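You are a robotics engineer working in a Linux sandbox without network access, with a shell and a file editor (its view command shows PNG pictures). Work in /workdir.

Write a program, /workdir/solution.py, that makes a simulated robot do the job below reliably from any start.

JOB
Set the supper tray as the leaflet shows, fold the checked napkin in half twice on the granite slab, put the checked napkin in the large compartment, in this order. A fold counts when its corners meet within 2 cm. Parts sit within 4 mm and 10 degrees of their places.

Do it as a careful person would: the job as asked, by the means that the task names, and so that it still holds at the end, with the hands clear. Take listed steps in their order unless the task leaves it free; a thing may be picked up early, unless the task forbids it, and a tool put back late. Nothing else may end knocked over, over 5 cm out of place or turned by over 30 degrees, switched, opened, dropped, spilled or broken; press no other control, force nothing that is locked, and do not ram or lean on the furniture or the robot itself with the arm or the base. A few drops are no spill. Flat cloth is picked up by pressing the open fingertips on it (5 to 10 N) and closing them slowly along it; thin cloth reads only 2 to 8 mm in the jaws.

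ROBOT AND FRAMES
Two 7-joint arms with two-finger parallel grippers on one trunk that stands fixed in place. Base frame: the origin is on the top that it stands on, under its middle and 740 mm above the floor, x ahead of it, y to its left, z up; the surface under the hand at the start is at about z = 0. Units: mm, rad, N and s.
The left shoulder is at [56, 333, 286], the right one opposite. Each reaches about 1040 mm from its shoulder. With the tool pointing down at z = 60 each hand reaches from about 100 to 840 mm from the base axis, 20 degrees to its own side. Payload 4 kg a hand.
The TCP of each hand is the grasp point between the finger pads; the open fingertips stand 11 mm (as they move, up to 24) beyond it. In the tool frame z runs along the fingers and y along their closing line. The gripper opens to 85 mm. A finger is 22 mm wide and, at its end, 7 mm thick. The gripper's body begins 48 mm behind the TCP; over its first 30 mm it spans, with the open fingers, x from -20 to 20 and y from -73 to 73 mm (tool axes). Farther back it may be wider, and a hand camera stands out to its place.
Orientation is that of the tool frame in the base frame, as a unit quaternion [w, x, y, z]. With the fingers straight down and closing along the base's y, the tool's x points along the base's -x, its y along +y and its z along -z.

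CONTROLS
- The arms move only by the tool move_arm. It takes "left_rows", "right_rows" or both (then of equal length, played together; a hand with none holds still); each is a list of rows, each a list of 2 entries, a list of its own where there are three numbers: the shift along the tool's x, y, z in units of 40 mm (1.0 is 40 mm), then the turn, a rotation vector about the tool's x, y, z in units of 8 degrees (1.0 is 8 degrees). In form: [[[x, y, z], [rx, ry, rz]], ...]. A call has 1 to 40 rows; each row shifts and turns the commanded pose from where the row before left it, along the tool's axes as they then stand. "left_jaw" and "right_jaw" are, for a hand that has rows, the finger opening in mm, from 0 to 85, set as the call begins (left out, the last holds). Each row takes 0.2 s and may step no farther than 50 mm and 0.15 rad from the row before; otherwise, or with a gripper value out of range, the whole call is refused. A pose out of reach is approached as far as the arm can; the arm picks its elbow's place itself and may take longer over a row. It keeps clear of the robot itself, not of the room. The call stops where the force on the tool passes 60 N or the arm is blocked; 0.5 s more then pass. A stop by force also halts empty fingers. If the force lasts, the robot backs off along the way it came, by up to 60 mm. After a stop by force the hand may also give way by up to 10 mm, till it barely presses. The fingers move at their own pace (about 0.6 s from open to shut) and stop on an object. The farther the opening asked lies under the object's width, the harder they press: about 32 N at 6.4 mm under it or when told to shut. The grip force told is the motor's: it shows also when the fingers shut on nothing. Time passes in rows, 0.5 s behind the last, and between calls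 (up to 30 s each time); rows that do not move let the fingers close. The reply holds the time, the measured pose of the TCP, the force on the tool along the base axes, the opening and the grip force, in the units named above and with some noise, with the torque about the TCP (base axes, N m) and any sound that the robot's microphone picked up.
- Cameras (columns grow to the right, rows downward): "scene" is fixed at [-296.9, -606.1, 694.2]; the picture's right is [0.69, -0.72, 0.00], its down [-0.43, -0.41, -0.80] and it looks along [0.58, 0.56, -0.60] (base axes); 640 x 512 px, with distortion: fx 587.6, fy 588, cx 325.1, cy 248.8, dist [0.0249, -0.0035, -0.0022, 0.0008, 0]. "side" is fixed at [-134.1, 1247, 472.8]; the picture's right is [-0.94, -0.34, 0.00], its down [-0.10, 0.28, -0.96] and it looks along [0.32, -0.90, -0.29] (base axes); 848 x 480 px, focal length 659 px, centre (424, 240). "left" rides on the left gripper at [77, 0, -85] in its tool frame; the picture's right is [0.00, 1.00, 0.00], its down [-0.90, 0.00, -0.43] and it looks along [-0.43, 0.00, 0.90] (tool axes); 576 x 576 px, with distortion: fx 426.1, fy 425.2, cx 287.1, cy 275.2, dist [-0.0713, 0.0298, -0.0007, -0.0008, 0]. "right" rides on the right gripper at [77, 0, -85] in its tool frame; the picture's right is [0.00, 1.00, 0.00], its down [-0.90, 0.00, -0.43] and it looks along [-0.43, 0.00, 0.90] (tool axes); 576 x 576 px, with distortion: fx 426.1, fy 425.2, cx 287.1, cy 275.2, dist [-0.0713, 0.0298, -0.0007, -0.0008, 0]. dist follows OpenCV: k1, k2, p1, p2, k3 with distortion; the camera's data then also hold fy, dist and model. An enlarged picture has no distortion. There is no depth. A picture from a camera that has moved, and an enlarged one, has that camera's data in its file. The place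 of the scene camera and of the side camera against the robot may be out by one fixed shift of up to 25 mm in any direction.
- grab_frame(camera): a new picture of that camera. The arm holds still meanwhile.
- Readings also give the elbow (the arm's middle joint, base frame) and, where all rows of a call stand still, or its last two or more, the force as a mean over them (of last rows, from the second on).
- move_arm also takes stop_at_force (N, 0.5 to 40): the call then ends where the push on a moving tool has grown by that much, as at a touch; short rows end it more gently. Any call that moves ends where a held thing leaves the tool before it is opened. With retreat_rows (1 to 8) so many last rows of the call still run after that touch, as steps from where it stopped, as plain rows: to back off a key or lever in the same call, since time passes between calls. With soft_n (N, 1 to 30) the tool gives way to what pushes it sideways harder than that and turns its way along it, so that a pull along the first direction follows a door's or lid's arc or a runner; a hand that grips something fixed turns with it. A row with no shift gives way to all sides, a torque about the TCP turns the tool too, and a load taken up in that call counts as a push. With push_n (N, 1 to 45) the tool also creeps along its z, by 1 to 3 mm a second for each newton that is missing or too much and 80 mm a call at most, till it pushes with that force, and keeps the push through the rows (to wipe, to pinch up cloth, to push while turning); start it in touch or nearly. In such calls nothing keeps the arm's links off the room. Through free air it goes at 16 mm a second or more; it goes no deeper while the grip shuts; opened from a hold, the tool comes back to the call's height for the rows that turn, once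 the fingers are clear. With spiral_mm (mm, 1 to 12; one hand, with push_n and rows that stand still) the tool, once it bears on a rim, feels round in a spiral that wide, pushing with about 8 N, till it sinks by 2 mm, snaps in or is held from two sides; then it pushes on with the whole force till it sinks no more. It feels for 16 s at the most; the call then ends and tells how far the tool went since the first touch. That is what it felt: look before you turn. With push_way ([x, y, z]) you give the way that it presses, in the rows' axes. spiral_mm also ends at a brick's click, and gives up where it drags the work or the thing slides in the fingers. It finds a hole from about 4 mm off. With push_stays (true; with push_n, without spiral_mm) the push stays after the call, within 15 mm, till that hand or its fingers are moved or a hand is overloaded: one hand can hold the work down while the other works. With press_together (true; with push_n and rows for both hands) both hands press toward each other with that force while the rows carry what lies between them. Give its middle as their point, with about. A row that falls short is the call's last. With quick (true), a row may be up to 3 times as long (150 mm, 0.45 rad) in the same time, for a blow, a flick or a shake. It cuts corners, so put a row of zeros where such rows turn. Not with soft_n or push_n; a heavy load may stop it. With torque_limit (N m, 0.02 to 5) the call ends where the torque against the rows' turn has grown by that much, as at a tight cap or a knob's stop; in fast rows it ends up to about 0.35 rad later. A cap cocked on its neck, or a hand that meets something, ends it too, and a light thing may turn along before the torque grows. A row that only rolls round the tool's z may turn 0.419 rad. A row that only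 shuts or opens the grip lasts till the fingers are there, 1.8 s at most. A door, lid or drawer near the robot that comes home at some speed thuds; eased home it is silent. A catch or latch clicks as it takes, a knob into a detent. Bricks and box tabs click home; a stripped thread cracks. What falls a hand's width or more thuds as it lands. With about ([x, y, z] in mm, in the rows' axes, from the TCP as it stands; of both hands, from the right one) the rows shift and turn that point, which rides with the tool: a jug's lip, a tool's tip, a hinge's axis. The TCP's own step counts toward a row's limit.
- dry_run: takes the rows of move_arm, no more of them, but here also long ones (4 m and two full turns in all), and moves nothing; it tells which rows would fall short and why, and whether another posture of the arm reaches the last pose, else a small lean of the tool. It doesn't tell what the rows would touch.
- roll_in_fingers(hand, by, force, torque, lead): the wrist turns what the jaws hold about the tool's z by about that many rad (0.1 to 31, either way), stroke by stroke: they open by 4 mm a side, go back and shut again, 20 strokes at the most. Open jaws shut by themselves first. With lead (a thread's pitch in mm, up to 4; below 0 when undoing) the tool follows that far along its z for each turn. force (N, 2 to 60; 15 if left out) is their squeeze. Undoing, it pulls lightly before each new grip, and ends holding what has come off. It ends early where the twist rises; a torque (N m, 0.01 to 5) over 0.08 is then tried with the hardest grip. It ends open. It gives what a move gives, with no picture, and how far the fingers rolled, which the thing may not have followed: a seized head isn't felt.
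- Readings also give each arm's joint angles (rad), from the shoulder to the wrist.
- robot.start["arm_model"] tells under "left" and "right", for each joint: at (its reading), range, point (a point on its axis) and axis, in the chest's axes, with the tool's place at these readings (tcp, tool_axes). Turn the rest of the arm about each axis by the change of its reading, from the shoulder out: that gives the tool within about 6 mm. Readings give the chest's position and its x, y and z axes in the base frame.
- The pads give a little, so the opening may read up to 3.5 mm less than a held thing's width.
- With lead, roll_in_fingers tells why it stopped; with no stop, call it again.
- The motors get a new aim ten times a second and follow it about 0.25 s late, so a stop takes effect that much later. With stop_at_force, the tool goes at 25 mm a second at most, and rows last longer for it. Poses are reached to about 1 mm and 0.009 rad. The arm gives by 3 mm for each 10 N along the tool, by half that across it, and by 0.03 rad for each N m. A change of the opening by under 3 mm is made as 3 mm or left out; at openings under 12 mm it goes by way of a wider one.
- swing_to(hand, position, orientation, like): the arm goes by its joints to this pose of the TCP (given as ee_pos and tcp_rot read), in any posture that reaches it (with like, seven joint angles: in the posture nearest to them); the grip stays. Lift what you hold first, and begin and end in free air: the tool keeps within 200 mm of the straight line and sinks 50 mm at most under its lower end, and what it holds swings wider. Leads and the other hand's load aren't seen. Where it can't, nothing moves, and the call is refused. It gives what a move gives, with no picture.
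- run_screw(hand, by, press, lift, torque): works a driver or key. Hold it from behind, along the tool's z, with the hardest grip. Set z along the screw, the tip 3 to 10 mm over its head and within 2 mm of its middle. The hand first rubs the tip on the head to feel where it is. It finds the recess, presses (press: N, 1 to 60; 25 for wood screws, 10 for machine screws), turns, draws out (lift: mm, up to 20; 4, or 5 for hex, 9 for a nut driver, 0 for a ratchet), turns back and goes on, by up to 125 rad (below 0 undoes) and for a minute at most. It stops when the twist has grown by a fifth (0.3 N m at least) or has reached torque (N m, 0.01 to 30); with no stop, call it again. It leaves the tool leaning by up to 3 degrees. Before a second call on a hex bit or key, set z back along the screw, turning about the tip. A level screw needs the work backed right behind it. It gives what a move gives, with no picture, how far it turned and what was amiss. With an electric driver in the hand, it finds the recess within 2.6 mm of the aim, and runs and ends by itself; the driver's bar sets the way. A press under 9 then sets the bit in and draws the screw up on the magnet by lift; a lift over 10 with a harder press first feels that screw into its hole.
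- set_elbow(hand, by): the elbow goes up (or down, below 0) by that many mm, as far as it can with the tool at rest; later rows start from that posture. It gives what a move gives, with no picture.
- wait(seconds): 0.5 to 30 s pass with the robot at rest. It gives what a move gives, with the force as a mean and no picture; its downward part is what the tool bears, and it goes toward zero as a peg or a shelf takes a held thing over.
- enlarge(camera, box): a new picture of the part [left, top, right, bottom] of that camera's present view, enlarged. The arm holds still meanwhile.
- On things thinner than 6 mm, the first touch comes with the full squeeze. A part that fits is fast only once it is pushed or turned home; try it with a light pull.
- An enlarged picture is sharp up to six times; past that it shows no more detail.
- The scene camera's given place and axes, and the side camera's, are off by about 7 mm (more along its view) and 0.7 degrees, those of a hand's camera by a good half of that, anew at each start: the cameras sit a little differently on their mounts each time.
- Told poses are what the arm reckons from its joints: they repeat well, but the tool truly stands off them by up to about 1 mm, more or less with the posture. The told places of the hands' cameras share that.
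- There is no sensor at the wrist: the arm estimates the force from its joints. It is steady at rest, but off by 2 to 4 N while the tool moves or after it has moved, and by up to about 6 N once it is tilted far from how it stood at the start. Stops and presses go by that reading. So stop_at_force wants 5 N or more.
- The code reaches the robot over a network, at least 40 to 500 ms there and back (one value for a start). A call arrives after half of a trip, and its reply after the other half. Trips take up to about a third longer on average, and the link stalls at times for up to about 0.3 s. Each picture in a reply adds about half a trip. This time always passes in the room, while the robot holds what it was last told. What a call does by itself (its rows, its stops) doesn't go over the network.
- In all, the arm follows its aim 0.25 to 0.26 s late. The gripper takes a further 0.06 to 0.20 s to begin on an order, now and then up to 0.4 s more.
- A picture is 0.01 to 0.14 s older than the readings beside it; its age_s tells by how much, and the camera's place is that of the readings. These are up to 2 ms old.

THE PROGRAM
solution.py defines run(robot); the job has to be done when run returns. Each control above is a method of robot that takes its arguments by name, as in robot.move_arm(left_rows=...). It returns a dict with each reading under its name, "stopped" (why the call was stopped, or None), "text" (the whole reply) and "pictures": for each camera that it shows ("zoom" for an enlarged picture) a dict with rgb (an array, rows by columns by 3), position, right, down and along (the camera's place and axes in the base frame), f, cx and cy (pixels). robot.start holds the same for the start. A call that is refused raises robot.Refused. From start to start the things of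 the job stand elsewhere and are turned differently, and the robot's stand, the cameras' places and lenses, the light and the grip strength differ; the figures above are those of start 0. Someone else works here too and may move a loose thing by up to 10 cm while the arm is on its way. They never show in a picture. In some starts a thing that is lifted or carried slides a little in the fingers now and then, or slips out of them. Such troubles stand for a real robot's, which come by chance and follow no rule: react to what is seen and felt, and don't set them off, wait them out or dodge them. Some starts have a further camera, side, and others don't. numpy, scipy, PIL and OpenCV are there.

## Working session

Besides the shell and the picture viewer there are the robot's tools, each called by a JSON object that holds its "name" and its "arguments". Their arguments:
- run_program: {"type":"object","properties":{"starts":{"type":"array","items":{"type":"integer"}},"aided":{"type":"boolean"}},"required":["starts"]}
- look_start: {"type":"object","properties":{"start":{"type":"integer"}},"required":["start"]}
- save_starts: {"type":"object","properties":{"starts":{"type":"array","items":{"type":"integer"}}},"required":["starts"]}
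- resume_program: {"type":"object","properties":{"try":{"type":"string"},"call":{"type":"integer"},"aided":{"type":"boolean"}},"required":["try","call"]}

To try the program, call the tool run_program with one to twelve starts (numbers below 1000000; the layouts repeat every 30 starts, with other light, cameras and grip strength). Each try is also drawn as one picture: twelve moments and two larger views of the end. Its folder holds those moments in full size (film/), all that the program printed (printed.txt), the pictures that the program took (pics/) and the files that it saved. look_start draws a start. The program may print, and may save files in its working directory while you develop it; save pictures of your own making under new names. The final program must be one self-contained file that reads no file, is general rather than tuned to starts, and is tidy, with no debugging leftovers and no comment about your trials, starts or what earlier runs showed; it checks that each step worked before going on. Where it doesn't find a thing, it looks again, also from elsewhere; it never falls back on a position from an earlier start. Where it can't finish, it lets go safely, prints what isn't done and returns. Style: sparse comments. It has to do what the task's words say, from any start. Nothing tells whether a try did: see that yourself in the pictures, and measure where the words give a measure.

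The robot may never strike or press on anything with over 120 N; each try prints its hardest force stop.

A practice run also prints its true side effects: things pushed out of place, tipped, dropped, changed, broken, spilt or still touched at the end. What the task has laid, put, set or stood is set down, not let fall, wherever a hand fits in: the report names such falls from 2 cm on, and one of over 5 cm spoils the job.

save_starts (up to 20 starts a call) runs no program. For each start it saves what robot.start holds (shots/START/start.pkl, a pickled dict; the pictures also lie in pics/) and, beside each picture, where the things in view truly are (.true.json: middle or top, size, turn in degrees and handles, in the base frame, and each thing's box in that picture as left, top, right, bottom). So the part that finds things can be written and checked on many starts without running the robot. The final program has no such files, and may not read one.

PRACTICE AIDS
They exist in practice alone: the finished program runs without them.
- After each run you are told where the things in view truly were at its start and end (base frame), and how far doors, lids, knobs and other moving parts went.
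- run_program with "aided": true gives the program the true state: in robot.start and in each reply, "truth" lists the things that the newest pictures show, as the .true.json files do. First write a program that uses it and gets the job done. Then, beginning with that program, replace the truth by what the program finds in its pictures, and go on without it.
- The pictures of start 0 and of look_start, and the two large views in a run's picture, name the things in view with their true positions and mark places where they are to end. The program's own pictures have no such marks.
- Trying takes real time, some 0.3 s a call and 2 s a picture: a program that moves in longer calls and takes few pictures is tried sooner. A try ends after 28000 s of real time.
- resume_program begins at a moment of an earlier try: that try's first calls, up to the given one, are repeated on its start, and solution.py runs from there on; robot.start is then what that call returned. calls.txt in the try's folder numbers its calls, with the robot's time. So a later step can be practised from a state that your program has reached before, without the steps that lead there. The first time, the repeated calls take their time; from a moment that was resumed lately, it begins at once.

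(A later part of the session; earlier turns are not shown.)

```bash
cd /workdir; cat dev/b_view.py dev/c_cloth.py
```

```text
class View:
    """A picture from a hand's camera, with the camera's place and lens."""

    def __init__(self, picture, hand):
        self.hand = hand
        self.rgb = np.ascontiguousarray(picture["rgb"], np.uint8)
        axes = np.array([picture["right"], picture["down"], picture["along"]], float)
        self.told = np.array(picture["position"], float), Rotation.from_matrix(axes.T).as_matrix()
        self.focal = np.array([picture["f"], picture.get("fy", picture["f"])], float)
        self.centre = np.array([picture["cx"], picture["cy"]], float) - 0.5
        self.dist = np.array(picture.get("dist", np.zeros(5)), float)
        self.seat(hand.mount)
        self.free = np.ones(self.rgb.shape[:2], np.uint8)
        for box in hand_boxes(hand.gap)[:7]:
            corners = (np.array(list(product(*box))) - CAMERA) @ CAMERA_AXES
            self.hide(corners @ self.told[1].T + self.told[0], 9)
        self.free = cv2.erode(self.free, disc(1), borderValue=0)

    def hide(self, points, margin=4):
        """Leaves out what a convex body covers."""
        if ((points - self.position) @ self.axes[:, 2]).min() > 5:
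            hull = cv2.convexHull(self.project(points).astype(np.int32))
            cv2.fillConvexPoly(self.free, hull, 0)
            cv2.polylines(self.free, [hull], True, 0, 2 * margin)

    def seat(self, mount):
        """Corrects the told place by a shift and a turn (degrees) in the camera's axes."""
        self.position = self.told[0] + self.told[1] @ mount[:3]
        self.axes = self.told[1] @ Rotation.from_rotvec(np.radians(mount[3:])).as_matrix()

    def project(self, points):
        local = (np.asarray(points, float) - self.position) @ self.axes
        xy = local[..., :2] / np.maximum(local[..., 2:], 1.0)
        x, y = xy[..., 0], xy[..., 1]
        r2 = np.minimum(x * x + y * y, 1.6)
        k1, k2, p1, p2, k3 = self.dist
        radial = 1 + r2 * (k1 + r2 * (k2 + r2 * k3))
        bent = np.stack([x * radial + 2 * p1 * x * y + p2 * (r2 + 2 * x * x),
                         y * radial + 2 * p2 * x * y + p1 * (r2 + 2 * y * y)], axis=-1)
        return np.clip(bent * self.focal + self.centre, -9999, 9999)

    def rays(self, pixels):
        flat = ((np.asarray(pixels, float) - self.centre) / self.focal).reshape(-1, 1, 2)
        xy = cv2.undistortPoints(flat, np.eye(3), self.dist).reshape(np.shape(pixels))
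        return np.concatenate([xy, np.ones_like(xy[..., :1])], axis=-1) @ self.axes.T

    def locate(self, pixels, z):
        """Where the pixels' rays meet the level z."""
        rays = self.rays(pixels)
        return self.position + rays * ((z - self.position[2]) / np.minimum(rays[..., 2:], -1e-3))

    def sample(self, points, image=None):
        image = self.rgb if image is None else image
        pixels = self.project(points).astype(np.float32)
        return cv2.remap(image, pixels[..., 0], pixels[..., 1], cv2.INTER_LINEAR)

    def colours(self, blur=0.6):
        return cv2.GaussianBlur(self.rgb.astype(np.float32), (0, 0), blur) + 1

    def balanced(self, blur=0.6):
        """The colours as shares of the table's."""
        return self.colours(blur) / self.hand.wood

    def across(self, points, normals, axis=UP):
        """The pixels of edges that lie square to `axis`, and their normals in the picture."""
        pixels = self.project(points)
        tangents = self.project(points + np.cross(axis, normals)) - pixels
        across = tangents[:, ::-1] * [1, -1] / np.maximum(np.linalg.norm(tangents, axis=1), 1e-6)[:, None]
        return pixels, across * np.sign(np.sum((self.project(points + normals) - pixels) * across, axis=1))[:, None]


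def hues(rgb):
    """Red against green and green against blue."""
    return np.log(rgb[..., 0] / rgb[..., 1]), np.log(rgb[..., 1] / rgb[..., 2])


def wood_colour(views):
    """The commonest warm colour, which is the table's."""
    rgb = np.vstack([view.colours(1.5)[view.free > 0][::7] for view in views])
    a, b = hues(rgb)
    near = (a > 0.1) & (a < 0.6) & (b > 0.33) & (b < 1.0) & (rgb[:, 1] > 0.5 * np.percentile(rgb[:, 1], 80))
    for _ in range(4):
        near = (np.hypot(a - np.median(a[near]), b - np.median(b[near])) < 0.12) & (rgb[:, 1] > 45)
    return np.median(rgb[near], axis=0)


def grid(centre, yaw, half, step=1.0):
    """Points on the level of `centre`; rows run along `yaw`, columns across it."""
    a, b = (np.arange(-h, h + step / 2, step) for h in np.broadcast_to(half, 2))
    return centre + a[:, None, None] * way(yaw) + b[None, :, None] * way(yaw + 90)


def find_edges(view, image, pixels, across, reach):
    """Where `image` falls most steeply along each normal, and how steeply (0 where it is hidden)."""
    steps = np.arange(-reach - 2, reach + 2.1, 0.5)
    line = (pixels[:, None] + steps[:, None] * across[:, None]).astype(np.float32)
    seen, profile = (cv2.remap(i, line[..., 0], line[..., 1], cv2.INTER_LINEAR) for i in (view.free, image))
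    fall = -2 * ndimage.gaussian_filter1d(profile, 1.5, order=1, axis=1, mode="nearest")
    best = np.argmax((fall * (1 - 0.4 * (steps / (reach + 1)) ** 2))[:, 3:-3], axis=1) + 3
    rows = np.arange(len(best))
    a, b, c = (fall[rows, best + k] for k in (-1, 0, 1))
    offset = steps[best] + 0.5 * np.clip(0.5 * (a - c) / np.minimum(a - 2 * b + c, -1e-6), -1, 1)
    return pixels + offset[:, None] * across, b * seen[rows, best] * seen[:, len(steps) // 2]


def tray_edges():
    """Top edges of the rim and the rings, their normals from light to dark, and from where they show:
    1 from the light side, -1 from the dark side, 0 from both."""
    edges = []
    for sign, t, (inset, side) in product((1, -1), np.linspace(-0.94, 0.94, 36), ((0, -1), (TRAY_WALL, 0))):
        edges.append([sign * (TRAY[0] - inset), t * TRAY[1], TRAY[2], -sign, 0, 0, side])
        edges.append([t * TRAY[0], sign * (TRAY[1] - inset), TRAY[2], 0, -sign, 0, side])
    for (x, y, radius), angle in product(RINGS.values(), range(0, 360, 10)):
        edges.append([*(at((x, y), RING_TOP) + radius * way(angle)), *way(angle), 1])
        edges.append([*(at((x, y), RING_TOP) + (radius - 4.3) * way(angle)), *-way(angle), 1])
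    edges = np.array(edges)
    return edges[:, :3], edges[:, 3:6], edges[:, 6]


def fit_tray(views, place, mount, give, reaches=(14, 9, 6, 4, 3, 2)):
    """The tray's (x, y, yaw), the camera's seat on its mount, and the share of edges met.
    give: how far the first three or all nine of these figures may be off."""
    points, normals, side = tray_edges()
    first, give, images = np.concatenate([place, mount]), np.array(give, float), []
    for view in views:
        rgb = view.colours()
        images.append((rgb[..., 1] - 0.8 * rgb[..., 2]) * 2 / np.percentile(rgb[view.free > 0, 1], 70))

    def figures(x):
        return first + np.pad(x * give, (0, 9 - len(x)))

    def placed(x):
        for view in views:
            view.seat(figures(x)[3:])
        return points @ turn(UP, figures(x)[2]).T + at(figures(x), 0)

    def misses(x):
        world = placed(x)
        return np.concatenate([np.sum((view.project(world[use]) - pixels) * across, axis=1)
                               for view, (use, pixels, across) in zip(views, found)])

    x = np.zeros(len(give))
    for reach in reaches:
        world, darkward, found, expected = placed(x), normals @ turn(UP, place[2]).T, [], 0
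        for view, image in zip(views, images):
            pixels, across = view.across(world, darkward)
            pixels, steep = find_edges(view, image, pixels, across, reach)
            bare = (np.sum((world - view.position) * darkward, axis=1) * side >= 0) & (steep != 0)
            use = bare & (steep > 0.035)
            expected += bare.sum()
            found.append((use, pixels[use], across[use]))
        # The rim's two edges are easily confused, so the rings lead while the fit is coarse.
        trust = np.concatenate([np.where(side[use] > 0, 0.15, 0.15 if reach < 5 else 0.01) for use, _, _ in found])
        for _ in range(4):
            miss = misses(x)
            jac = np.array([misses(x + d) - miss for d in 0.01 * np.eye(len(x))]) * 100
            weight = trust / (1 + (3 * miss / reach) ** 2)
            x = x - np.linalg.solve(jac * weight @ jac.T + np.eye(len(x)), jac @ (weight * miss) + x)
    return figures(x)[:3], figures(x)[3:], float(np.sum(np.abs(misses(x)) < 1.3) / max(expected, 40))


def mosaic(views, points):
    """The table seen from above, each spot from the nearest view; NaN where none shows it."""
    nearest, plan = np.full(points.shape[:2], np.inf), np.full(points.shape, np.nan, np.float32)
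    for view in views:
        distance = np.where(view.sample(points, view.free) > 0, np.linalg.norm(points - view.position, axis=-1), np.inf)
        plan[distance < nearest] = view.sample(points, view.balanced(1.0))[distance < nearest]
        nearest = np.minimum(nearest, distance)
    return plan


def peaks(score, count, apart):
    """Indices of the highest local maxima."""
    tops = np.argwhere((score >= ndimage.maximum_filter(score, apart)) & (score > 0))
    return [tuple(i) for i in tops[np.argsort(-score[tuple(tops.T)])[:count]]]


def spot_tray(views):
    """Guesses (x, y, yaw) at the tray, the best first: a dark oblong with four light rings."""
    points = grid(at((400, 0), TRAY[2]), 0, (519, 1200), 3)
    light = np.log(np.clip(np.nan_to_num(mosaic(views, points)[..., 1], nan=0.7), 0.25, 1.0))
    found = []
    for yaw in range(0, 360, 4):
        local = grid(np.zeros(3), -yaw, 237, 3)
        beyond = np.max(np.abs(local[..., :2]) - TRAY[:2], axis=-1)
        rings = np.min([np.abs(np.hypot(local[..., 0] - x, local[..., 1] - y) - r + 2) for x, y, r in RINGS.values()], 0)
        pairs = (np.abs(beyond - 10) < 8, np.abs(beyond + 10) < 8), (rings < 4, (np.abs(rings - 10) < 4) & (beyond < 0))
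        rim, ring = (cv2.filter2D(light, -1, a / a.sum() - b / b.sum()) for a, b in pairs)
        score = np.minimum(rim, 3 * ring) + ring
        found += [(score[i], np.array([*points[i][:2], wrap(yaw)])) for i in peaks(score, 2, 40)]
    return [place for _, place in sorted(found, key=lambda f: -f[0])[:6]]


def spot_leaflets(views, tray, known=()):
    """The feet of the leaflets that stand behind the tray: the middle and the way they face from."""
    found = [(0.46, *leaflet) for leaflet in known]
    for yaw in tray[2] + np.arange(-8, 9, 2):
        points = grid(at(tray, 4) + 240 * way(yaw), yaw, (90, 1100), 2)
        rgb = np.nan_to_num(mosaic(views, points), nan=1.0)
        a, b = hues(rgb)
        paper = ndimage.minimum_filter(np.clip(-b / 0.25, 0, 1) * (a < -0.05) * (rgb[..., 1] > 0.4), (1, 7))
        bare = np.hypot(a, b) < 0.2
        foot = np.roll(ndimage.uniform_filter(paper, (3, 7)), -2, axis=0) * ndimage.maximum_filter(
            np.roll(bare, 3, axis=0), (5, 1))
        score = ndimage.uniform_filter(foot, (1, LEAFLET + 1), mode="constant")
        score[:5] = score[-3:] = 0
        score *= np.abs(ndimage.uniform_filter(np.roll(1.0 * bare, 2, axis=0), (3, LEAFLET + 1))) ** 0.3
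        found += [(score[i], at(points[i], 0), yaw) for i in peaks(score, 2, (200, LEAFLET))]
    leaflets = []
    for score, foot, yaw in sorted(found, key=lambda f: -f[0]):
        if score > 0.45 and all(norm(foot - other[0]) > 2 * LEAFLET for other in leaflets):
            leaflets.append((foot, yaw))
    return leaflets


def spot_napkin(views):
    points = grid(at((400, 0), SLAB_TOP), 0, (400, 1200), 4)
    a, b = hues(np.nan_to_num(mosaic(views, points), nan=1.0))
    red, white = (ndimage.gaussian_filter(1.0 * m, 4) for m in (a > 0.5, (b < -0.15) & (a < 0.1)))
    score = ndimage.gaussian_filter(np.minimum(np.minimum(red, white), 0.2), 24)
    return points[peaks(score, 1, 3)[0]] if score.max() > 0.06 else None


def spot_clutter(views, room, slab):
    """A map of the distance to other things that lie about, such as a board with food."""
    points = grid(at((400, 0), 12), 0, (400, 1200), 4)
    rgb = np.nan_to_num(mosaic(views, points), nan=1.0)
    odd = np.uint8((np.hypot(*hues(rgb)) > 0.17) & (np.minimum(rgb[..., 1], rgb[..., 2]) < 0.8))
    odd *= (room.distance(points, ("table", "clutter")) > 30) & (np.linalg.norm(points - slab, axis=-1) > 290)
    odd = cv2.morphologyEx(cv2.morphologyEx(cv2.medianBlur(odd, 3), cv2.MORPH_CLOSE, disc(5)), cv2.MORPH_OPEN, disc(11))
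    return points[0, 0, :2], 4, 4 * cv2.distanceTransform(1 - odd, cv2.DIST_L2, 3)


class Outline:
    """The napkin's outline: four sides, each a curve round a rectangle."""

    def __init__(self, centre, yaw, sides):
        self.sides = sides
        self.corners = []
        for k in range(4):
            (a, b), (c, d) = sides[k][[-8, -1]], sides[(k + 1) % 4][[7, 0]]
            ahead, back = unit(unit(b - a) + way(yaw + 90 * k + 90)), unit(unit(d - c) + way(yaw + 90 * k))
            self.corners.append(b + ahead * np.linalg.solve(np.array([ahead[:2], -back[:2]]).T, (d - b)[:2])[0])
        self.corners = np.array(self.corners)
        self.centre, self.yaw = centre, yaw
        self.points = np.concatenate([np.vstack([s, c]) for s, c in zip(sides, self.corners)])
        self.size = np.array([np.median(sides[k] @ way(yaw + 90 * k)) - np.median(sides[k + 2] @ way(yaw + 90 * k))
                              for k in (0, 1)])

    def edge(self, near, inward):
        """The point of the outline that lies in line with `near` along `inward`."""
        side = self.sides[int(np.round(wrap(heading(-inward) - self.yaw) / 90)) % 4]
        aside = np.abs((side - near) @ np.cross(UP, inward))
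        return near + inward * np.mean((side[aside < aside.min() + 9] - near) @ inward)


def see_napkin(view, near, half=270):
    """The outline of the checked cloth near a point, or None."""
    points = grid(near, 0, half)
    rgb, free = view.sample(points, view.colours(0.9)), view.sample(points, view.free) > 0
    red, green, blue = np.moveaxis(rgb + 1, -1, 0)
    checks = ((red - 2 * green + blue) / (red + green + blue) > 0.22) & (red > 1.9 * green) & (red > 40) & free
    checks = cv2.morphologyEx(checks.astype(np.uint8), cv2.MORPH_OPEN, disc(2))
    count, labels = cv2.connectedComponents(cv2.dilate(checks, disc(15)))
    if count < 2:
        return None
    cloth = checks * (labels == 1 + np.argmax(np.bincount(labels[checks > 0])[1:]))
    if cloth.sum() < 1500:
        return None
    middle, size, yaw = cv2.minAreaRect(points[cloth > 0][:, :2].astype(np.float32))
    centre, size = at(middle, near[2]), np.array(size) / 2

    # A colour table learnt inside and outside the red checks tells cloth from ground.
    hull = cv2.fillConvexPoly(np.zeros_like(checks), cv2.convexHull(cv2.findNonZero(cloth)), 1)
    away = cv2.distanceTransform(1 - hull, cv2.DIST_L2, 3)
    shade = np.log(rgb + 1)
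    cells = np.stack([(shade[..., 0] - shade[..., 1]) * 30 + 8, (shade[..., 1] - shade[..., 2]) * 30 + 12,
                      shade[..., 1] * 9 - 15], axis=-1)
    cells = np.ravel_multi_index(tuple(np.moveaxis(cells.astype(int), -1, 0)), (64, 40, 40), mode="clip")
    inside, outside = (ndimage.gaussian_filter(np.bincount(cells[m], minlength=102400).reshape(64, 40, 40)
                                               / max(m.sum(), 1), 1.0).ravel()
                       for m in ((hull > 0) & free, (away > 14) & (away < 45) & free))
    vote = ((inside - outside) / (inside + outside + 2e-6))[cells].astype(np.float32) * free

    sides, seen = [], []
    for k in range(4):
        out, depth, length = yaw + 90 * k, size[k % 2], size[1 - k % 2]
        band = grid(centre + (depth - 10) * way(out), out, (36, max(length - 12, 12)))
        cell = (band - points[0, 0]).astype(np.float32)
        votes = cv2.remap(vote, cell[..., 1], cell[..., 0], cv2.INTER_LINEAR)
        gain = ndimage.gaussian_filter1d(np.cumsum(votes, axis=0), 7, axis=1, mode="nearest")
        best = ndimage.gaussian_filter1d(np.argmax(gain, axis=0) + 0.5, 4, mode="nearest")
        sides.append((band[0] + best[:, None] * way(out))[::3])
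        seen.append(view.sample((sides[-1] + 4 * way(out))[None], view.free).mean())
    outline = Outline(centre, yaw, sides)
    outline.whole = min(seen) > 0.9
    return outline


def see_rim(view, near, inward, reach):
    """The slab's edge within `reach` of a guess, as a point and the way in; None if it doesn't show."""
    band = grid(at(near, SLAB_TOP), heading(-inward), (reach, 180))
    free = view.sample(band, view.free) > 0
    red, yellow = hues(view.sample(band, view.balanced(0.8)) + 1e-3)
    vote = np.clip(np.hypot(red, yellow) / 0.26 - 1, -1, 1) * free
    found = np.argmax(ndimage.uniform_filter1d(np.cumsum(vote, axis=0), 9, axis=1), axis=0) + 0.5
    along = np.arange(len(found)) - 180
    seen = (found > 2) & (found < 2 * reach - 2) & free[np.minimum(found.astype(int) + 4, 2 * reach), along + 180]
    lines = np.array(list(product(np.arange(-0.1, 0.1, 0.005), range(2 * reach))))
    close = (np.abs(lines[:, :1] * along + lines[:, 1:] - found) < 1.5) & seen
    close = close[np.argmax(close.sum(axis=1))]
    if close.sum() < 70:
        return None
    slope, middle = np.polyfit(along[close], found[close], 1)
    return at(near, 0) + (reach - middle) * inward, way(heading(inward) - np.degrees(slope))
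```

```bash
cd /workdir; cat dev/f_table.py; cat dev/z0.py dev/z2.py dev/z3.py; cat tmp/build4.sh tmp/res.sh
```

```text
class Table:
    """The two hands and what is known of the things on the table."""

    def __init__(self, robot):
        self.room, readings = Room(), dict(robot.start)
        self.hands = [Hand(robot, readings, self.room, side) for side in ("left", "right")]
        self.parts = make_parts()
        self.slab = None

    def nearest(self, point):
        return sorted(self.hands, key=lambda hand: norm((hand.chain.base - point)[:2]))

    def use(self, hand):
        """Parks the other hand; at first use, learns from the tray how the camera sits."""
        for other in self.hands:
            if other is not hand:
                other.park()
        if self.room.tray is None or hand.calibrated:
            return []
        middle = at(self.room.tray, 12)
        yaws = heading(hand.chain.base - middle) + np.arange(-40, 41, 20)
        views = [hand.look_at(middle, distance, yaws + turned, raise_by=6)
                 for turned, distance in ((-90, 440), (0, 320), (90, 440))]
        place, mount, share = fit_tray([self.bare(view) for view in views], self.room.tray, hand.mount,
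                                       (10, 10, 1.5, *MOUNT_GIVE))
        if share < 0.7:
            raise Trouble("the tray doesn't show where it was seen")
        self.note_tray(place)
        hand.mount, hand.calibrated = mount, True
        return views

    def bare(self, view):
        """The view without the parts on the tray."""
        view = copy(view)
        view.free = view.free.copy()
        for part in self.parts:
            if part.pose and self.room.level(part.pose[0]):
                view.hide(part.body())
        return view

    def overview(self, offset=0):
        views = []
        for hand in self.hands:
            for other in self.hands:
                if other is not hand:
                    other.park()
            for bearing in offset + np.array([-55, 0, 55]):
                with suppress(Trouble):
                    views.append(hand.look_at(at(hand.chain.base + 370 * way(bearing), 0), 620, [bearing + 180], raise_by=6))
            if hand.wood is None and any(view.hand is hand for view in views):
                hand.wood = wood_colour([view for view in views if view.hand is hand])
        return views

    def survey(self, offset):
        """Finds the tray, the leaflets, the napkin and the parts from high above."""
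        room = self.room
        room.posts["unseen"] = [((400, 0), 2000, 280)]
        views = self.overview(offset)
        del room.posts["unseen"]
        fits = [fit_tray([min(views, key=lambda view: norm(view.position - at(guess, 0)))], guess, np.zeros(6), (10, 10, 2))
                for guess in spot_tray(views)[:3]]
        room.tray = max(fits, key=lambda fit: fit[2])[0]
        room.leaflets, self.slab = spot_leaflets(views, room.tray), spot_napkin(views)
        if self.slab is None or not room.leaflets:
            raise Trouble("the napkin or the leaflet wasn't found")
        self.hands = self.nearest(room.on_tray((0, 100)))
        views += self.use(self.hands[0])
        for view in views:
            view.seat(view.hand.mount)
        room.leaflets = spot_leaflets([view for view in views if view.hand.calibrated], room.tray, room.leaflets)
        for part in self.parts:
            self.search(part, views)
        room.clutter = spot_clutter(views, room, self.slab)

    def get_bearings(self):
        for offset in (0, 20):
            with suppress(Trouble):
                return self.survey(offset)
        self.survey(-20)

    def note(self, part, pose):
        part.pose = pose
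        self.room.posts[part.name] = part.posts()

    def note_tray(self, place):
        for part in self.parts:
            if part.placed:
                self.note(part, (part.pose[0] + self.place_of(part, place) - self.place_of(part), part.pose[1]))
        self.room.tray = place

    def search(self, part, views, fallen=False):
        pose, share = find_part(views, part, self.room, None, fallen)
        if share < 0.5:
            raise Trouble(f"the {part.name} wasn't found")
        self.note(part, pose)

    def notice(self, view, part, sought=True):
        """Brings the part's pose up to date; False if the picture doesn't show it."""
        if not sought and view.sample(part.body()[None], view.free).mean() < 0.9:
            return False
        fits = [fit_part(view, part, part.pose, (4, 4, 0, 0, 0, 3))]
        if fits[0][1] < 0.8:
            fits.append(find_part([view], part, self.room, part.pose[0], sought))
            fits.append(fit_leaning(view, part, fits[0][0], self.room) if sought else (None, 0.0))
        pose, share = max(fits, key=lambda fit: fit[1])
        if share < (0.55 if sought else 0.7):
            return False
        self.note(part, part.turned(view, pose))
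        return True

    def look_for(self, part):
        """Looks at the part from above, and farther round if it has gone."""
        for distance in (330, 480, None, 330):
            if distance is None:
                self.search(part, self.overview(12), fallen=True)
                continue
            near = norm(part.pose[0] - self.hands[0].chain.base) < 700
            hand = self.hands[0] if near else self.nearest(part.pose[0])[0]
            self.use(hand)
            view = hand.look_at(part.pose[0], distance)
            for other in self.parts:
                if other is not part and not other.placed:
                    self.notice(view, other, sought=False)
            if self.notice(view, part):
                return
        raise Trouble(f"the {part.name} wasn't found")

    def see_tray(self, view, span):
        """The tray's place as a near picture shows it, looked for within `span` of the last."""
        view, last = self.bare(view), self.room.tray
        fits = [fit_tray([view], last + [x, y, 0], view.hand.mount, (2, 2, 0.4), (5, 3, 2))
                for x, y in product(np.linspace(-span, span, 2 + span // 3), repeat=2)]
        place, _, share = max(fits, key=lambda fit: fit[2] - 0.02 * norm(fit[0] - last))
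        return place if share > 0.45 else last

    def place_of(self, part, tray=None):
        tray = self.room.tray if tray is None else tray
        if part.under:
            cup = self.parts[0]
            return cup.pose[0] + self.place_of(cup, tray) - self.place_of(cup) + (cup.top - 7) * UP
        spot = RINGS[part.name][:2] if part.name in RINGS else SPOON_PLACE
        return at(tray, TRAY_FLOOR) + turn(UP, tray[2]) @ at(spot, 0)

    def goals(self, part):
        """The part's place, then ways to put it into the large compartment and take it anew from there."""
        yield (self.place_of(part), turn(UP, self.room.tray[2])), part.period or 30
        middle, trial = self.room.on_tray(COMPARTMENT, TRAY_FLOOR), copy(part)
        yield (middle, np.eye(3)), 30
        for yaw in range(0, 360 * part.lies, 30):
            trial.pose = middle + (part.radius + 1) * UP, turn(UP, yaw) @ part.pose[1]
            if plan_move(self.hands, trial, (middle, np.eye(3)), 30, ()):
                yield trial.pose, 360

    def take(self, move):
        """Grips the part as planned; False if it has moved or the fingers missed it."""
        hand, part = move.hand, move.part
        hand.travel(move.poses(), jaw=move.opening)
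        for _ in range(3):
            before = part.pose
            if not self.notice(hand.picture(), part) or part.moved(move.start) > 9:
                return False
            if part.moved(before) < 2.5:
                break
        hover, grasp = move.poses()[:2]
        hand.move([hover])
        if not hand.move([grasp], step=5, stop_at_force=8):
            pose, share = fit_part(hand.picture(), part, part.pose, (4, 4, 0, 0, 0, 2))
            if share > 0.4 and norm(pose[0] - part.pose[0]) < 5:
                hand.stay(jaw=0)
                if abs(hand.gap - part.width) < 4.5:
                    return True
                hand.stay(jaw=move.opening)
        hand.move([hover], step=20)
        return False

    def put(self, move):
        """Carries the part to its goal and sets it down; False if it slipped out."""
        hand, part = move.hand, move.part
        stop = hand.move(move.poses()[2:-1], step=20)
        part.pose = compose(hand.pose, move.hold)
        if hand.gap < part.width - 4.5:
            self.note(part, (at(part.pose[0], self.room.level(part.pose[0])), upright(part.pose[1])))
            hand.back_off(move.opening, 70)
            self.note_tray(self.see_tray(hand.look_at(at(self.room.tray, 12), 400), 14))
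            return False
        goal = at(part.pose[0], move.goal[0][2] if part.lies else self.room.level(part.pose[0])), part.pose[1]
        if not stop:
            view = hand.picture()
            give = (4, 1.5, 1.5 if isinstance(part, Spoon) else 4, 1, 3 if isinstance(part, Cup) else 1.5, 1)
            pose, share = fit_part(view, part, part.pose, give, hand.pose)
            if share > 0.4:
                part.pose, move.hold = pose, compose(inverse(hand.pose), pose)
            shift = self.place_of(part, self.see_tray(view, 3)) - self.place_of(part)
            goal = move.goal[0] + shift + part.bias, move.goal[1]
        seat = move.tool_at(goal)
        if not stop:
            hand.move([raised(seat, 15)], step=10, settle=1)
        hand.move([raised(seat, -5)], step=2, stop_at_force=6)
        if hand.pose[0][2] - seat[0][2] > 4.5 and not stop and not isinstance(part, Spoon):
            hand.stay(3, push_n=8, spiral_mm=3, push_way=(hand.pose[1].T @ -UP).tolist())
        self.note(part, goal)
        hand.back_off(part.width + 16, part.top - part.tips + 28)
        return norm(goal[0] - self.place_of(part)) < 15

    def sits(self, hand, part):
        """Whether the part is seen in its place. Nothing guides the spoon, so its aim is corrected."""
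        loose = isinstance(part, Spoon)
        view = hand.look_at((2 * self.place_of(part) + at(self.room.tray, 0)) / 3, 320)
        self.note_tray(self.see_tray(view, 10))
        pose, share = fit_part(view, part, (self.place_of(part), part.pose[1]), (4, 4, 0, 0, 0, 3))
        if share < 0.6:
            return False
        self.note(part, part.turned(view, pose))
        off = pose[0] - self.place_of(part)
        twist = (heading(part.pose[1][:, 0]) - self.room.tray[2] + 60) % 120 - 60 if part.period else 0
        if loose and 2.2 < norm(off) < 6:
            part.bias = part.bias - 0.6 * off
        return norm(off) < (2.2 if loose else 2.8) and abs(twist) < 6.5

    def set_part(self, part):
        shunned, why = [], f"the {part.name} doesn't sit in its place"
        for _ in range(10):
            try:
                self.look_for(part)
                move = next(filter(None, (plan_move(self.hands, part, *goal, shunned) for goal in self.goals(part))), None)
                if move is None:
                    self.room.clutter = None
                    raise Trouble(f"no way to take the {part.name} to its place")
                self.use(move.hand)
                shunned.append((move.hand, move.tool_at(part.pose)[1]))
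                if self.take(move):
                    shunned.pop()
                    part.placed = self.put(move) and self.sits(move.hand, part)
                elif part.moved(move.start) > 20:
                    shunned.pop()
            except Trouble as trouble:
                why = trouble
            if part.placed:
                return
        raise Trouble(why)
def setup2(robot):
    for x in robot.start['truth']: TRUTH[x['name']] = x
    T = Table(robot); T.slab = np.array(TRUTH['granite slab']['top']); tray = T.slab + [-14, 370, 0]; room = T.room
    room.tray = np.array([tray[0], tray[1], -1.0]); room.leaflets = [(at(tray + [193, 46, 0], 0), -1.0), (at(tray + [193, 820, 0], 0), -1.0)]
    for p in T.parts:
        if NAMES[p.name] in TRUTH: T.note(p, tpose(p.name))
    return T
def spread(): return int(round(max(norm((a - b)[:2]) for a, b in combinations(own(), 2))))
ri = lambda x: np.round(x).astype(int).tolist()
def _note(N, tag, hands, **k):
    if 'checked napkin' not in TRUTH: log('LOC', tag, [h.gap for h in hands], k); return
    C = own(); gaps = [h.gap for h in hands]; k = {a: b for a, b in k.items() if b is not None}
    if not hasattr(N, 'order'):
        v = N.ahead; w = N.onward; o = sorted(range(4), key=lambda i: C[i] @ v); mv = sorted(o[:2], key=lambda i: -C[i] @ w); st = sorted(o[2:], key=lambda i: -C[i] @ w); N.order = mv + st; N.vw = np.array([v, w])
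    K1, K2, K3, K4 = C[N.order] @ N.vw.T
    if 'rim' in k:
        rim, n = k.pop('rim'), k.pop('inward'); tr = at(TRUTH['granite slab']['top'], 0) - 193*way(-1 + 90*np.round((heading(n) + 1)/90))
        k.update(rimerr=round(float((rim - tr) @ n), 1), true=ri((rim - C[N.order][[1, 3]]) @ n))
    if tag == 'c-end': k['off'] = ri((at(TRUTH['checked napkin']['centre'], 0) - N.room.on_tray(COMPARTMENT))[:2]); k['size'] = ri(N.outline.size)
    one = tag in ('shut', 'held', 'one', 'before', 'shut2')
    log('LOC', tag, gaps or '', *(('1-3', ri(K1 - K3), '2-4', ri(K2 - K4)) if one else ('K1', ri(K1 - K3), 'K2', ri(K2 - K3), 'K4', ri(K4 - K3), 'sp', spread())), 'top', int(TRUTH['checked napkin']['top_z']), k or '')
    rec(tag, K=C[N.order], gaps=gaps, **k); N.good = max(norm(K1 - K3), norm(K2 - K4)) < 35
    if tag in ('shut', 'held', 'shut2', 'held2', 'c-shut') and tag in SHOTS:
        for h in hands: TAG[0] = tag; h.picture()
    if tag == 'c-up' and tag in SHOTS:
        zoom_at(hands[0], 'scene', hands[0].pose[0] - 80*UP, 380)
    if 1:
        TAG[0] = ''
SHOTS = ('c-shut', 'c-up')
Napkin.note = _note
_look = Napkin.look
def _look2(N, hand, near, dist, z):
    N.table.use(hand); TAG[0] = {520: 'flat', 380: 'two', 330: 'end'}.get(dist, 'one' if z > 11.5 else 'dragged'); r = _look(N, hand, near, dist, z); TAG[0] = ''; return r
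Napkin.look = _look2
def whole(robot, steps=3):
    T = setup2(robot); N = Napkin(T)
    try:
        N.first_fold(); N.note('one', [])
        if not N.good and not os.environ.get('MOCK') or steps < 2: return
        N.second_fold(); N.note('two', [])
        if spread() > 60 and not os.environ.get('MOCK') or steps < 3: return
        N.put_away(); N.note('c-end', [])
    except Trouble as e: log('LOC trouble', e)
if os.environ.get('DBG'):
    _easiest = Hand.easiest
    def _e(H, options, gap, spare=(), margin=4.0):
        r = _easiest(H, options, gap, spare, margin)
        if r is None and len(options) < 9:
            for o in options: log('LOC dbg', H.side, 'clear', [round(H.room.clearance([p], gap, spare)) for p in o[1]], 'strain', [round(H.chain.plan(o[1][:i + 1], H.joints)[1], 2) for i in range(len(o[1]))], o[1][0][0].round())
        return r
    Hand.easiest = _e
_use0 = Table.use
def _use1(T, hand):
    v = _use0(T, hand)
    if v and hand.wood is None: hand.wood = wood_colour(v)
    return v
Table.use = _use1
Q = lambda n, **k: dict(quick=1, step=100, n=n, **k)
V = [{}, Q(6), Q(3), Q(2), Q(3), Q(2), Q(6, ahead=1), Q(3, ahead=1), Q(2, ahead=1), Q(2, k=1, last=-8), Q(1, k=0.6, last=-5), Q(2, k=1, last=-8, ahead=1)]
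def run(robot):
    v = V[(start_no()//30) % 12]; TUNE.update(v); log('LOC variant', v); whole(robot, 1)
TUNE.update(f=4, kind='v', j2=28, in2=12, e2=0, h3=14)
def state(N, tag, C0):
    C = own()[N.order]; log('LOC', tag, [ri(np.append((c - C[2]) @ N.vw.T, c[2])) for c in C], 'top', int(TRUTH['checked napkin']['top_z']))
def twostep(N, plans, **options):
    (H, path), = plans
    H.travel(path, jaw=36); pinch_up([H], path[1:2], 36); N.note('shut', [H]); C0 = own()[N.order]
    ps = path[2:5 + TUNE['f']]; ps[-1] = raised(ps[-1], -8)
    H.move(ps, step=25); let_go([H]); state(N, 'part', C0); zoom_at(H, 'scene', at(C0.mean(0), 10), 430)
    K1, K2, K3, K4 = [at(c, 0) for c in own()[N.order]]; u = unit(K4 - K3); v = unit(N.ahead - (N.ahead @ u)*u); piv = K3 - 161.5*v
    ang = wrap(heading(K2 - piv) - heading(K4 - piv)); R = turn(UP, ang); u2, v2 = R @ u, R @ v; j, a2 = TUNE['j2'], TUNE['in2']
    out, off = dict(v=(v2, -a2*u2 - j/2*v2), u=(u2, -a2*v2 - j/2*u2), d=(unit(u2 + v2), -(j/2 + 4)*unit(u2 + v2)))[TUNE['kind']]
    g = K2 + off; end = K4 + R.T @ (off - (j/2 - 2)*out) + TUNE['e2']*v
    def P(s):
        base = piv + turn(UP, -ang*s) @ (g - piv); return base + s*(end - (piv + R.T @ (g - piv)))
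    marks = [(0, 50), (0, 0), (0.05, TUNE['h3']), (0.33, TUNE['h3']), (0.66, TUNE['h3']), (1, 10)]
    paths = [[H.chain.eased(tips_at(at(P(s), CLOTH + z), heading(out) - ang*s, flip, 0)) for s, z in marks] for flip in (90, -90)]
    best = H.easiest([(0, p) for p in paths], j, LOW)
    if not best: log('LOC trouble reach'); return
    W = best[1]; H.travel(W, jaw=j); pinch_up([H], W[1:2], j); state(N, 'shut-b %.1f' % H.gap, C0)
    H.move(W[2:], step=20); state(N, 'held-b', C0); zoom_at(H, 'scene', at(C0.mean(0), 10), 430); let_go([H])
Napkin.carry_over = twostep
V = [dict(f=3), dict(f=4), dict(f=3, kind='u'), dict(f=4, kind='u'), dict(f=4, kind='d', j2=34), dict(f=2, kind='d', j2=34)]
def run(robot):
    v = V[(start_no()//30) % 6]; TUNE.update(v); log('LOC variant', v); whole(robot, 1)
#!/bin/bash
cd /workdir; cat dev/[a-g]_*.py dev/xn.py dev/xp.py dev/z0.py dev/$1.py > solution.py
#!/bin/bash
cd /workdir; for d in runs/$1_*; do echo "${d##*start} $(grep -h '^LOC variant' $d/log.txt | cut -c13-)"; grep -h -E "^LOC (${2:-one|two|shut|c-end|c-shut|strip|unreach|slipped|trouble})" $d/log.txt | cut -c5-200 | sed "s/, /,/g;s/'//g;s/^/   /"; grep -h -A12 Traceback $d/printed.txt; done
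```

```bash
cd /workdir; cat dev/xn.py dev/xp.py; cat tmp/tagm.py
```

```text
import os, time, pickle
from itertools import combinations
np.set_printoptions(precision=1, suppress=True, linewidth=200)
LOG = open('log.txt', 'a')
def log(*a): print(*a, file=LOG, flush=True)
def start_no(): return int(os.getcwd().split('start')[-1].split('_')[0])
_call = Hand.call
TRUTH = {}
def _logged(self, control, **k):
    t = time.time()
    r = _call(self, control, **k); h = self.side
    for x in r.get('truth', []): TRUTH[x['name']] = x
    if h+'_ee_pos' in r:
        known = ('_ee_pos','_tcp_rot','_ft_force','_torque','_finger_gap','_grasp_force','_joint angles','_elbow','chest','time','joints allow','mean force','stops so far')
        extra = [l[:200] for l in r['text'].split('\n') if not any(x in l.split(':')[0] for x in known)]
        log('%.1f' % r['time'], control, h, {a: (len(v) if 'rows' in a and not isinstance(v, int) else v) for a, v in k.items() if a not in ('hand','position','orientation','like')}, '->', r[h+'_ee_pos'], 'F', r[h+'_ft_force'], 'T', r[h+'_torque'], 'gap', r[h+'_finger_gap'], r[h+'_grasp_force'], 'q', np.round(r[h+'_joint angles'], 2).tolist(), extra or '', 'real %.1f' % (time.time()-t))
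    return r
Hand.call = _logged
def zoom_at(H, cam, P, size):
    c = H.robot.start['pictures'][cam]
    d = np.array(P, float) - c['position']; z = d @ c['along']
    u, v = c['cx'] + c['f']*(d @ c['right'])/z, c['cy'] + c['f']*(d @ c['down'])/z
    h, w = c['rgb'].shape[:2]; a = min(w/2, size/2*c['f']/z); b = a*h/w
    u = np.clip(u, a, w-a); v = np.clip(v, b, h-b)
    return H.call('enlarge', camera=cam, box=[int(x) for x in (u-a, v-b, u+a, v+b)])['pictures']['zoom']
def own(): return np.array(TRUTH['checked napkin']['own_corners'])
def setup(robot, sides=('right',)):
    for x in robot.start['truth']: TRUTH[x['name']] = x
    slab = np.array(TRUTH['granite slab']['top']); tray = slab + [-14, 370, 0]
    room = Room(); room.tray = np.array([tray[0], tray[1], -1.0]); room.leaflets = [(at(np.array(TRUTH['leaflet']['centre']) - [96, -2, 0], 0), -1.0, 212) if 'leaflet' in TRUTH else (at(tray + [193, 46, 0], 0), -1.0, 232), (at(tray + [193, 820, 0], 0), -1.0, 235)]
    for n, r, h in (('soup cup', 42, 68), ('soup cup cover', 42, 34), ('salt pot', 17, 54), ('pepper pot', 17, 54), ('relish dish', 26, 32)):
        if n in TRUTH: room.posts[n] = [(TRUTH[n]['centre'][:2], r, h)]
    rd = dict(robot.start); hands = {s: Hand(robot, rd, room, s) for s in ('left', 'right')}
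    L = hands['left']; L.travel([L.cartesian([118, 420, 350, 0, 0, 0])])
    H = hands['right']; b = heading(H.chain.base - tray)
    views = [H.look_at(at(tray, 12), 440, [b + o + d for d in (0, -20, 20, -40, 40)], raise_by=6) for o in (-80, 0, 80)]
    room.tray, H.mount, q = fit_tray(views, room.tray, H.mount, True)
    log('calibrated', room.tray, H.mount.round(2).tolist(), q)
    pickle.dump(H.mount, open('mount.pkl', 'wb'))
    return hands, slab
def look_cloth(H, near, dist, tag, z=9.5):
    V = H.look_at(at(near, z), dist, [89, 179, 269, 359]); O = see_napkin(V, at(near, z))
    log('PIC', tag, 'size', O.size, 'whole', O.whole)
    return O
class Fr:
    def __init__(s, K1, u, v, order): s.K1, s.u, s.v, s.order = at(K1, 0), u, v, list(order)
    def P(s, a, b): return s.K1 + a*s.u + b*s.v
    def n(s, f): return np.sin(np.radians(f))*s.u + np.cos(np.radians(f))*s.v
    def hd(s, f): return heading(s.n(f))
    def note(s, tag):
        t = TRUTH['checked napkin']; c = own()[s.order]
        L = np.array([[round((k - s.K1) @ s.u), round((k - s.K1) @ s.v), k[2]] for k in c]).astype(int)
        log('LOC', tag, L.tolist(), 'top', int(t['top_z']), t['lies_open'], (L[0]-L[2])[:2].tolist(), (L[1]-L[3])[:2].tolist(), 'sp', int(max(norm(a-b) for a, b in combinations(c, 2)))); return c
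def track5(pts, flip, z0):
    out = []
    for p, h, hd, t, *r in pts:
        R = turn(np.cross(UP, way(hd)), t) @ turn(way(hd), r[0] if r else 0) @ tool(hd + flip)
        out.append((at(p, z0 + h) - TIP*R[:, 2], R))
    return out
def rollpath(F, g, end, D, phi1, h, k, last, tilt, t0=0, tend=30, roll=0, rise=45, hend=12, hd0=0):
    D0 = norm(at(end - g, 0)); f0 = np.degrees(np.arctan2((end-g) @ F.u, (end-g) @ F.v))
    pts = [(g, 0, F.hd(hd0), t0, roll), (g + 0.3*rise*F.n(0), 0.6*rise, F.hd(hd0*0.7 + k*phi1*0.3), t0 + (tilt-t0)*0.6, roll*0.6), (g + 0.9*rise*F.n(phi1/2), rise, F.hd(hd0*0.3 + k*phi1*0.7), tilt, roll*0.3), (g + D*F.n(phi1), 30 + (h-20), F.hd(k*phi1), tilt)]
    for s in np.linspace(0, 1, 7)[1:]:
        f = phi1 + (f0-phi1)*s
        pts.append((g + (D + (D0-D)*s)*F.n(f), h if s < 0.9 else hend, F.hd(k*phi1*(1-s) + last*s), min(tilt, tend + 45*(1-s))))
    return pts
def pinch(H, pose, jaw, force=7, lift=0.0):
    p, R = pose; p = p + (TIP - reach_of_tips(jaw))*R[:, 2] + lift*UP
    H.move([(p + 2*UP, R)], step=20, jaw=jaw)
    H.stay(3, push_n=force)
    H.stay(2, push_n=force, jaw=0)
    log('pinched', H.gap)
def release(H, v, kind, z0, opening=22):
    H.stay(1, jaw=opening)
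    p, R = H.pose
    if kind == 0:
        H.move([(p + 8*UP - 12*R[:, 2], R), (p - 25*R[:, 2] + 70*UP, R)], step=25)
    else:
        low = (hand_points(int(opening))[:40*3] @ R.T + p)[:, 2].min()
        low = (hand_points(int(opening)) @ R.T + p)[:, 2].min()
        p = p + (z0 + 1.5 - low)*UP
        H.move([(p, R), (p + kind*v, R), (p + (kind + 10)*v + 70*UP, R)], step=12)
import json
def rec(kind, **k):
    with open('rec.jsonl', 'a') as f: print(json.dumps(dict(kind=kind, **k), default=lambda x: np.round(np.asarray(x, float), 1).tolist()), file=f)
def loc(F): return np.array([[(k - F.K1) @ F.u, (k - F.K1) @ F.v, k[2]] for k in own()[F.order]])
def roll2(F, g, end, D, P):
    phi, h, k, last, tilt, rise, hd0 = (P[x] for x in 'phi h k last tilt rise hd0'.split()); t0 = P.get('t0', 0)
    D0 = norm(at(end - g, 0)); f0 = np.degrees(np.arctan2((end-g) @ F.u, (end-g) @ F.v)); y1 = k*phi - hd0
    pts = [(g, 0, F.hd(hd0), t0), (g + 0.3*rise*F.n(hd0), 0.6*rise, F.hd(hd0*0.7 + y1*0.3), t0 + (tilt-t0)*0.6), (g + 0.9*rise*F.n((phi + hd0)/2), rise, F.hd(hd0*0.3 + y1*0.7), tilt), (g + D*F.n(phi), 10 + h, F.hd(y1), tilt, P['roll']*0.5)]
    for s in np.linspace(0, 1, 7)[1:]:
        f = phi + (f0-phi)*s; b = np.sin(np.pi*s)
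        pts.append((g + (D + (D0-D)*s + P['bulge']*b)*F.n(f), h if s < 0.9 else P.get('hend', 12), F.hd(k*phi*(1-s) + last*s - hd0 + P['ymid']*b), min(tilt, P.get('tend', 30) + 45*(1-s)), P['roll']*(b if s > 0.5 else 0.5 + b/2)))
    return pts
def pinch2(H, F, inner, hd, flip, jaw, dh, force, still, ztop):
    """inner: where the inner finger's face stands."""
    n = way(hd); tl = lambda g: -np.degrees(np.arcsin(min(dh/max(g, 14), 0.14)))
    p, R = track5([(inner - jaw/2*n, -dh/2, hd, tl(jaw))], flip, ztop)[0]
    p = p + (TIP - reach_of_tips(jaw))*R[:, 2]
    H.move([(p + 2*UP, R)], step=20, jaw=jaw, settle=1)
    H.stay(3, push_n=force)
    gs = [jaw] + [g for g in np.arange(jaw - 8, 13, -8)] + [0]
    for g0, g1 in zip(gs, gs[1:]):
        R = H.pose[1]
        shift = R.T @ (n*(g0 - g1)/2*still*(1 if g1 else 0.5)) - [0, 0, reach_of_tips(g1) - reach_of_tips(g0)]
        spin = R.T @ np.cross(UP, n)*(tl(g1) - tl(g0))
        H.rows([[(shift/40).tolist(), (spin/8).tolist()], STILL], jaw=g1, push_n=force)
    log('pinched', H.gap)
def feasible(H, W, gap=0):
    if os.environ.get("DBG"): log("feas", H.room.clearance(W, gap, ("table",)), H.chain.follow(H.joints[None], subdivide(H.pose, W, 40)), H.joints.round(2).tolist())
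    return H.room.clearance(W, gap, ('table',)) > 5 and H.chain.follow(H.joints[None], subdivide(H.pose, W, 40))[0] < 0.97
def errs(F, tag, **k):
    L = loc(F); log('LOC', tag, L[:, :2].round().astype(int).tolist(), 'top', int(TRUTH['checked napkin']['top_z']), (L[0]-L[2])[:2].round().astype(int).tolist(), (L[1]-L[3])[:2].round().astype(int).tolist(),
        'sp', int(max(norm((a-b)[:2]) for a, b in combinations(L, 2))), k or ''); rec(tag, K=L, **k); return L
def rub(H, p, d, force, z=10.5, jaw=0):
    d = at(d, 0); hd = heading(d)
    path = lambda f: [(at(p, z + 45 + TIP), tool(hd + f)), (at(p, z + 3 + TIP), tool(hd + f)), (at(p + d, z + TIP), tool(hd + f)), (at(p + d, z + 45 + TIP), tool(hd + f))]
    b = H.easiest([(abs(H.polar(path(f)[0])[3] - H.polar(H.pose)[3])/900, path(f)) for f in (0, 90, 180, -90)], jaw, spare=('table',))
    if b is None: log('LOC unreachable rub'); return
    W = b[1]; H.travel(W, jaw=jaw); H.move(W[1:2], step=25); H.stay(3, push_n=force); q, R = H.pose
    H.move([(q + d, R)], step=6, push_n=force, settle=1); q, R = H.pose
    H.move([(q + 45*UP, R)], step=25)
def straddle(H, pose, jaw, force):
    p, R = pose; p = p + (TIP - reach_of_tips(jaw))*R[:, 2]
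    H.move([(p + 2*UP, R)], step=20, jaw=jaw, settle=1); H.stay(3, push_n=force)
    gs = [jaw] + [g for g in np.arange(jaw - 12, 13, -12)] + [0]
    for g0, g1 in zip(gs, gs[1:]):
        H.rows([[[0, 0, -(reach_of_tips(g1) - reach_of_tips(g0))/40], [0, 0, 0]], STILL], jaw=g1, push_n=force)
    log('pinched', H.gap)
NAMES = dict(cup='soup cup', cover='soup cup cover', dish='relish dish', salt='salt pot', pepper='pepper pot', spoon='beech soup spoon')
COUNT = [0]; LAST = {}; HELD = [None]; TAG = ['']
_logged2 = Hand.call
def tpose(n):
    t = TRUTH[NAMES[n]]; return at(t['centre'], t['foot_top_z'][0]), turn(UP, t['yaw'] + 90)
def _watch(self, control, **k):
    try: r = _logged2(self, control, **k)
    except self.robot.Refused as e: log('LOC refused', control, e); raise
    COUNT[0] += 1
    if r.get('stopped') and 'stop_at_force' not in k: log('LOC stopped', r['stopped'])
    if 'spiral_mm' in k: log('LOC spiral', [l for l in r['text'].split('\n') if 'spiral' in l or 'touch' in l or 'felt' in l])
    for n, t in TRUTH.items():
        if 'centre' not in t or n in ('empanada', 'checked napkin'): continue
        s = np.array([*t['centre'], t.get('yaw', 0), t.get('tilt', 0)], float)
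        if HELD[0] and n == NAMES[HELD[0]]: pass
        elif n in LAST and (norm((s - LAST[n])[:3]) > 2.5 or s[4] - LAST[n][4] > 3): log('LOC moved', n, LAST[n], s, 'call', COUNT[0], control, self.pose[0])
        LAST[n] = s
    return r
Hand.call = _watch
_picture = Hand.picture
def _tagged(self):
    v = _picture(self)
    with open('views.pkl', 'ab') as f: pickle.dump(dict(tag=TAG[0], call=COUNT[0], side=self.side, pose=self.pose, gap=self.gap, mount=self.mount, wood=self.wood, truth=dict(TRUTH), tray=self.room.tray), f)
    return v
Hand.picture = _tagged
def trace(owner, name, show=None, tag=True):
    f = getattr(owner, name) if owner else globals()[name]
    def g(*a, **k):
        old = TAG[0]; part = next((x for x in a if isinstance(x, Part)), None) or next((x.part for x in a if isinstance(x, Move)), None)
        if tag: TAG[0] = name + (' ' + part.name if part else '')
        if name == 'put': HELD[0] = part.name
        try: r = f(*a, **k)
        except Trouble as e: log('LOC trouble in', name, e); raise
        finally:
            TAG[0] = old
            if name == 'put': HELD[0] = None
        if show:
            text = show(r, part, *a)
            if text is not None: log('LOC', name, part.name if part else '', text, '#%d' % COUNT[0])
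        return r
    setattr(owner, name, g) if owner else globals().__setitem__(name, g)
def err(part): return (part.pose[0] - tpose(part.name)[0]) if NAMES[part.name] in TRUTH else None
trace(Table, 'overview'); trace(Table, 'use', lambda r, p, T, h: (h.side, T.room.tray, h.mount) if r else None)
trace(Table, 'survey', lambda r, p, T, o: ([l[0] for l in T.room.leaflets], [(q.name, q.pose[0][:2]) for q in T.parts]))
trace(Table, 'look_for'); trace(Table, 'take', lambda r, p, T, m: None if r else (r, m.hand.gap, err(p))); trace(Table, 'put', lambda r, p, T, m: None if r else r)
trace(Table, 'sits', lambda r, p, T, h, _: (bool(r), 'off', (p.pose[0] - T.place_of(p))[:2], 'true', NAMES[p.name] in TRUTH and (tpose(p.name)[0] - T.place_of(p, np.array([*TRUTH['supper tray']['centre'][:2], TRUTH['supper tray']['yaw'] + 90])), TRUTH[NAMES[p.name]]['tilt'], TRUTH[NAMES[p.name]]['yaw'])))
trace(Table, 'see_tray', lambda r, p, T, v, span: r - T.room.tray if norm(r - T.room.tray) > 3 or norm(r - T.room.tray) == 0 else None, False)
trace(Hand, 'travel', None, False)
trace(None, 'plan_move', lambda r, p, *a: None if r else 'none')
import sys,glob,pickle,cv2,numpy as np; sys.path.insert(0,'/workdir/tmp'); from mont import mont
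run,cols,size=sys.argv[1],int(sys.argv[2]),int(sys.argv[3]); tags=sys.argv[4].split(','); only=sys.argv[5:]; ims=[];lb=[]
for d in sorted(glob.glob('/workdir/runs/%s_*'%run),key=lambda d:int(d.split('start')[1])):
    if only and not any(d.endswith(o) for o in only): continue
    V=[]
    with open(d+'/views.pkl','rb') as f:
        while True:
            try: V.append(pickle.load(f))
            except EOFError: break
    P=[p for p in sorted(glob.glob(d+'/pics/*.png'),key=lambda p:int(p.split('/')[-1].split('_')[0])) if '/000_' not in p]; Hd=[p for p in P if p.endswith(('left.png','right.png'))]; Z=[p for p in P if p.endswith('zoom.png')]
    for t in tags:
        fs=[Z[int(t[1:])]] if t[0]=='#' and int(t[1:])<len(Z) else Z if t=='zoom' else [p for p,v in zip(Hd,V) if v['tag']==t]
        for p in fs:
            im=cv2.imread(p); h,w=im.shape[:2]; im=im[:,(w-h)//2:(w+h)//2] if w>h else im[:440,68:508] if t not in('shut','held','lift','c-shut') else im
            ims.append(cv2.resize(im,(size,size),interpolation=cv2.INTER_AREA)); lb.append(d.split('start')[1]+' '+t)
mont(ims,'/workdir/tmp/m1.png',cols,1,lb)
```

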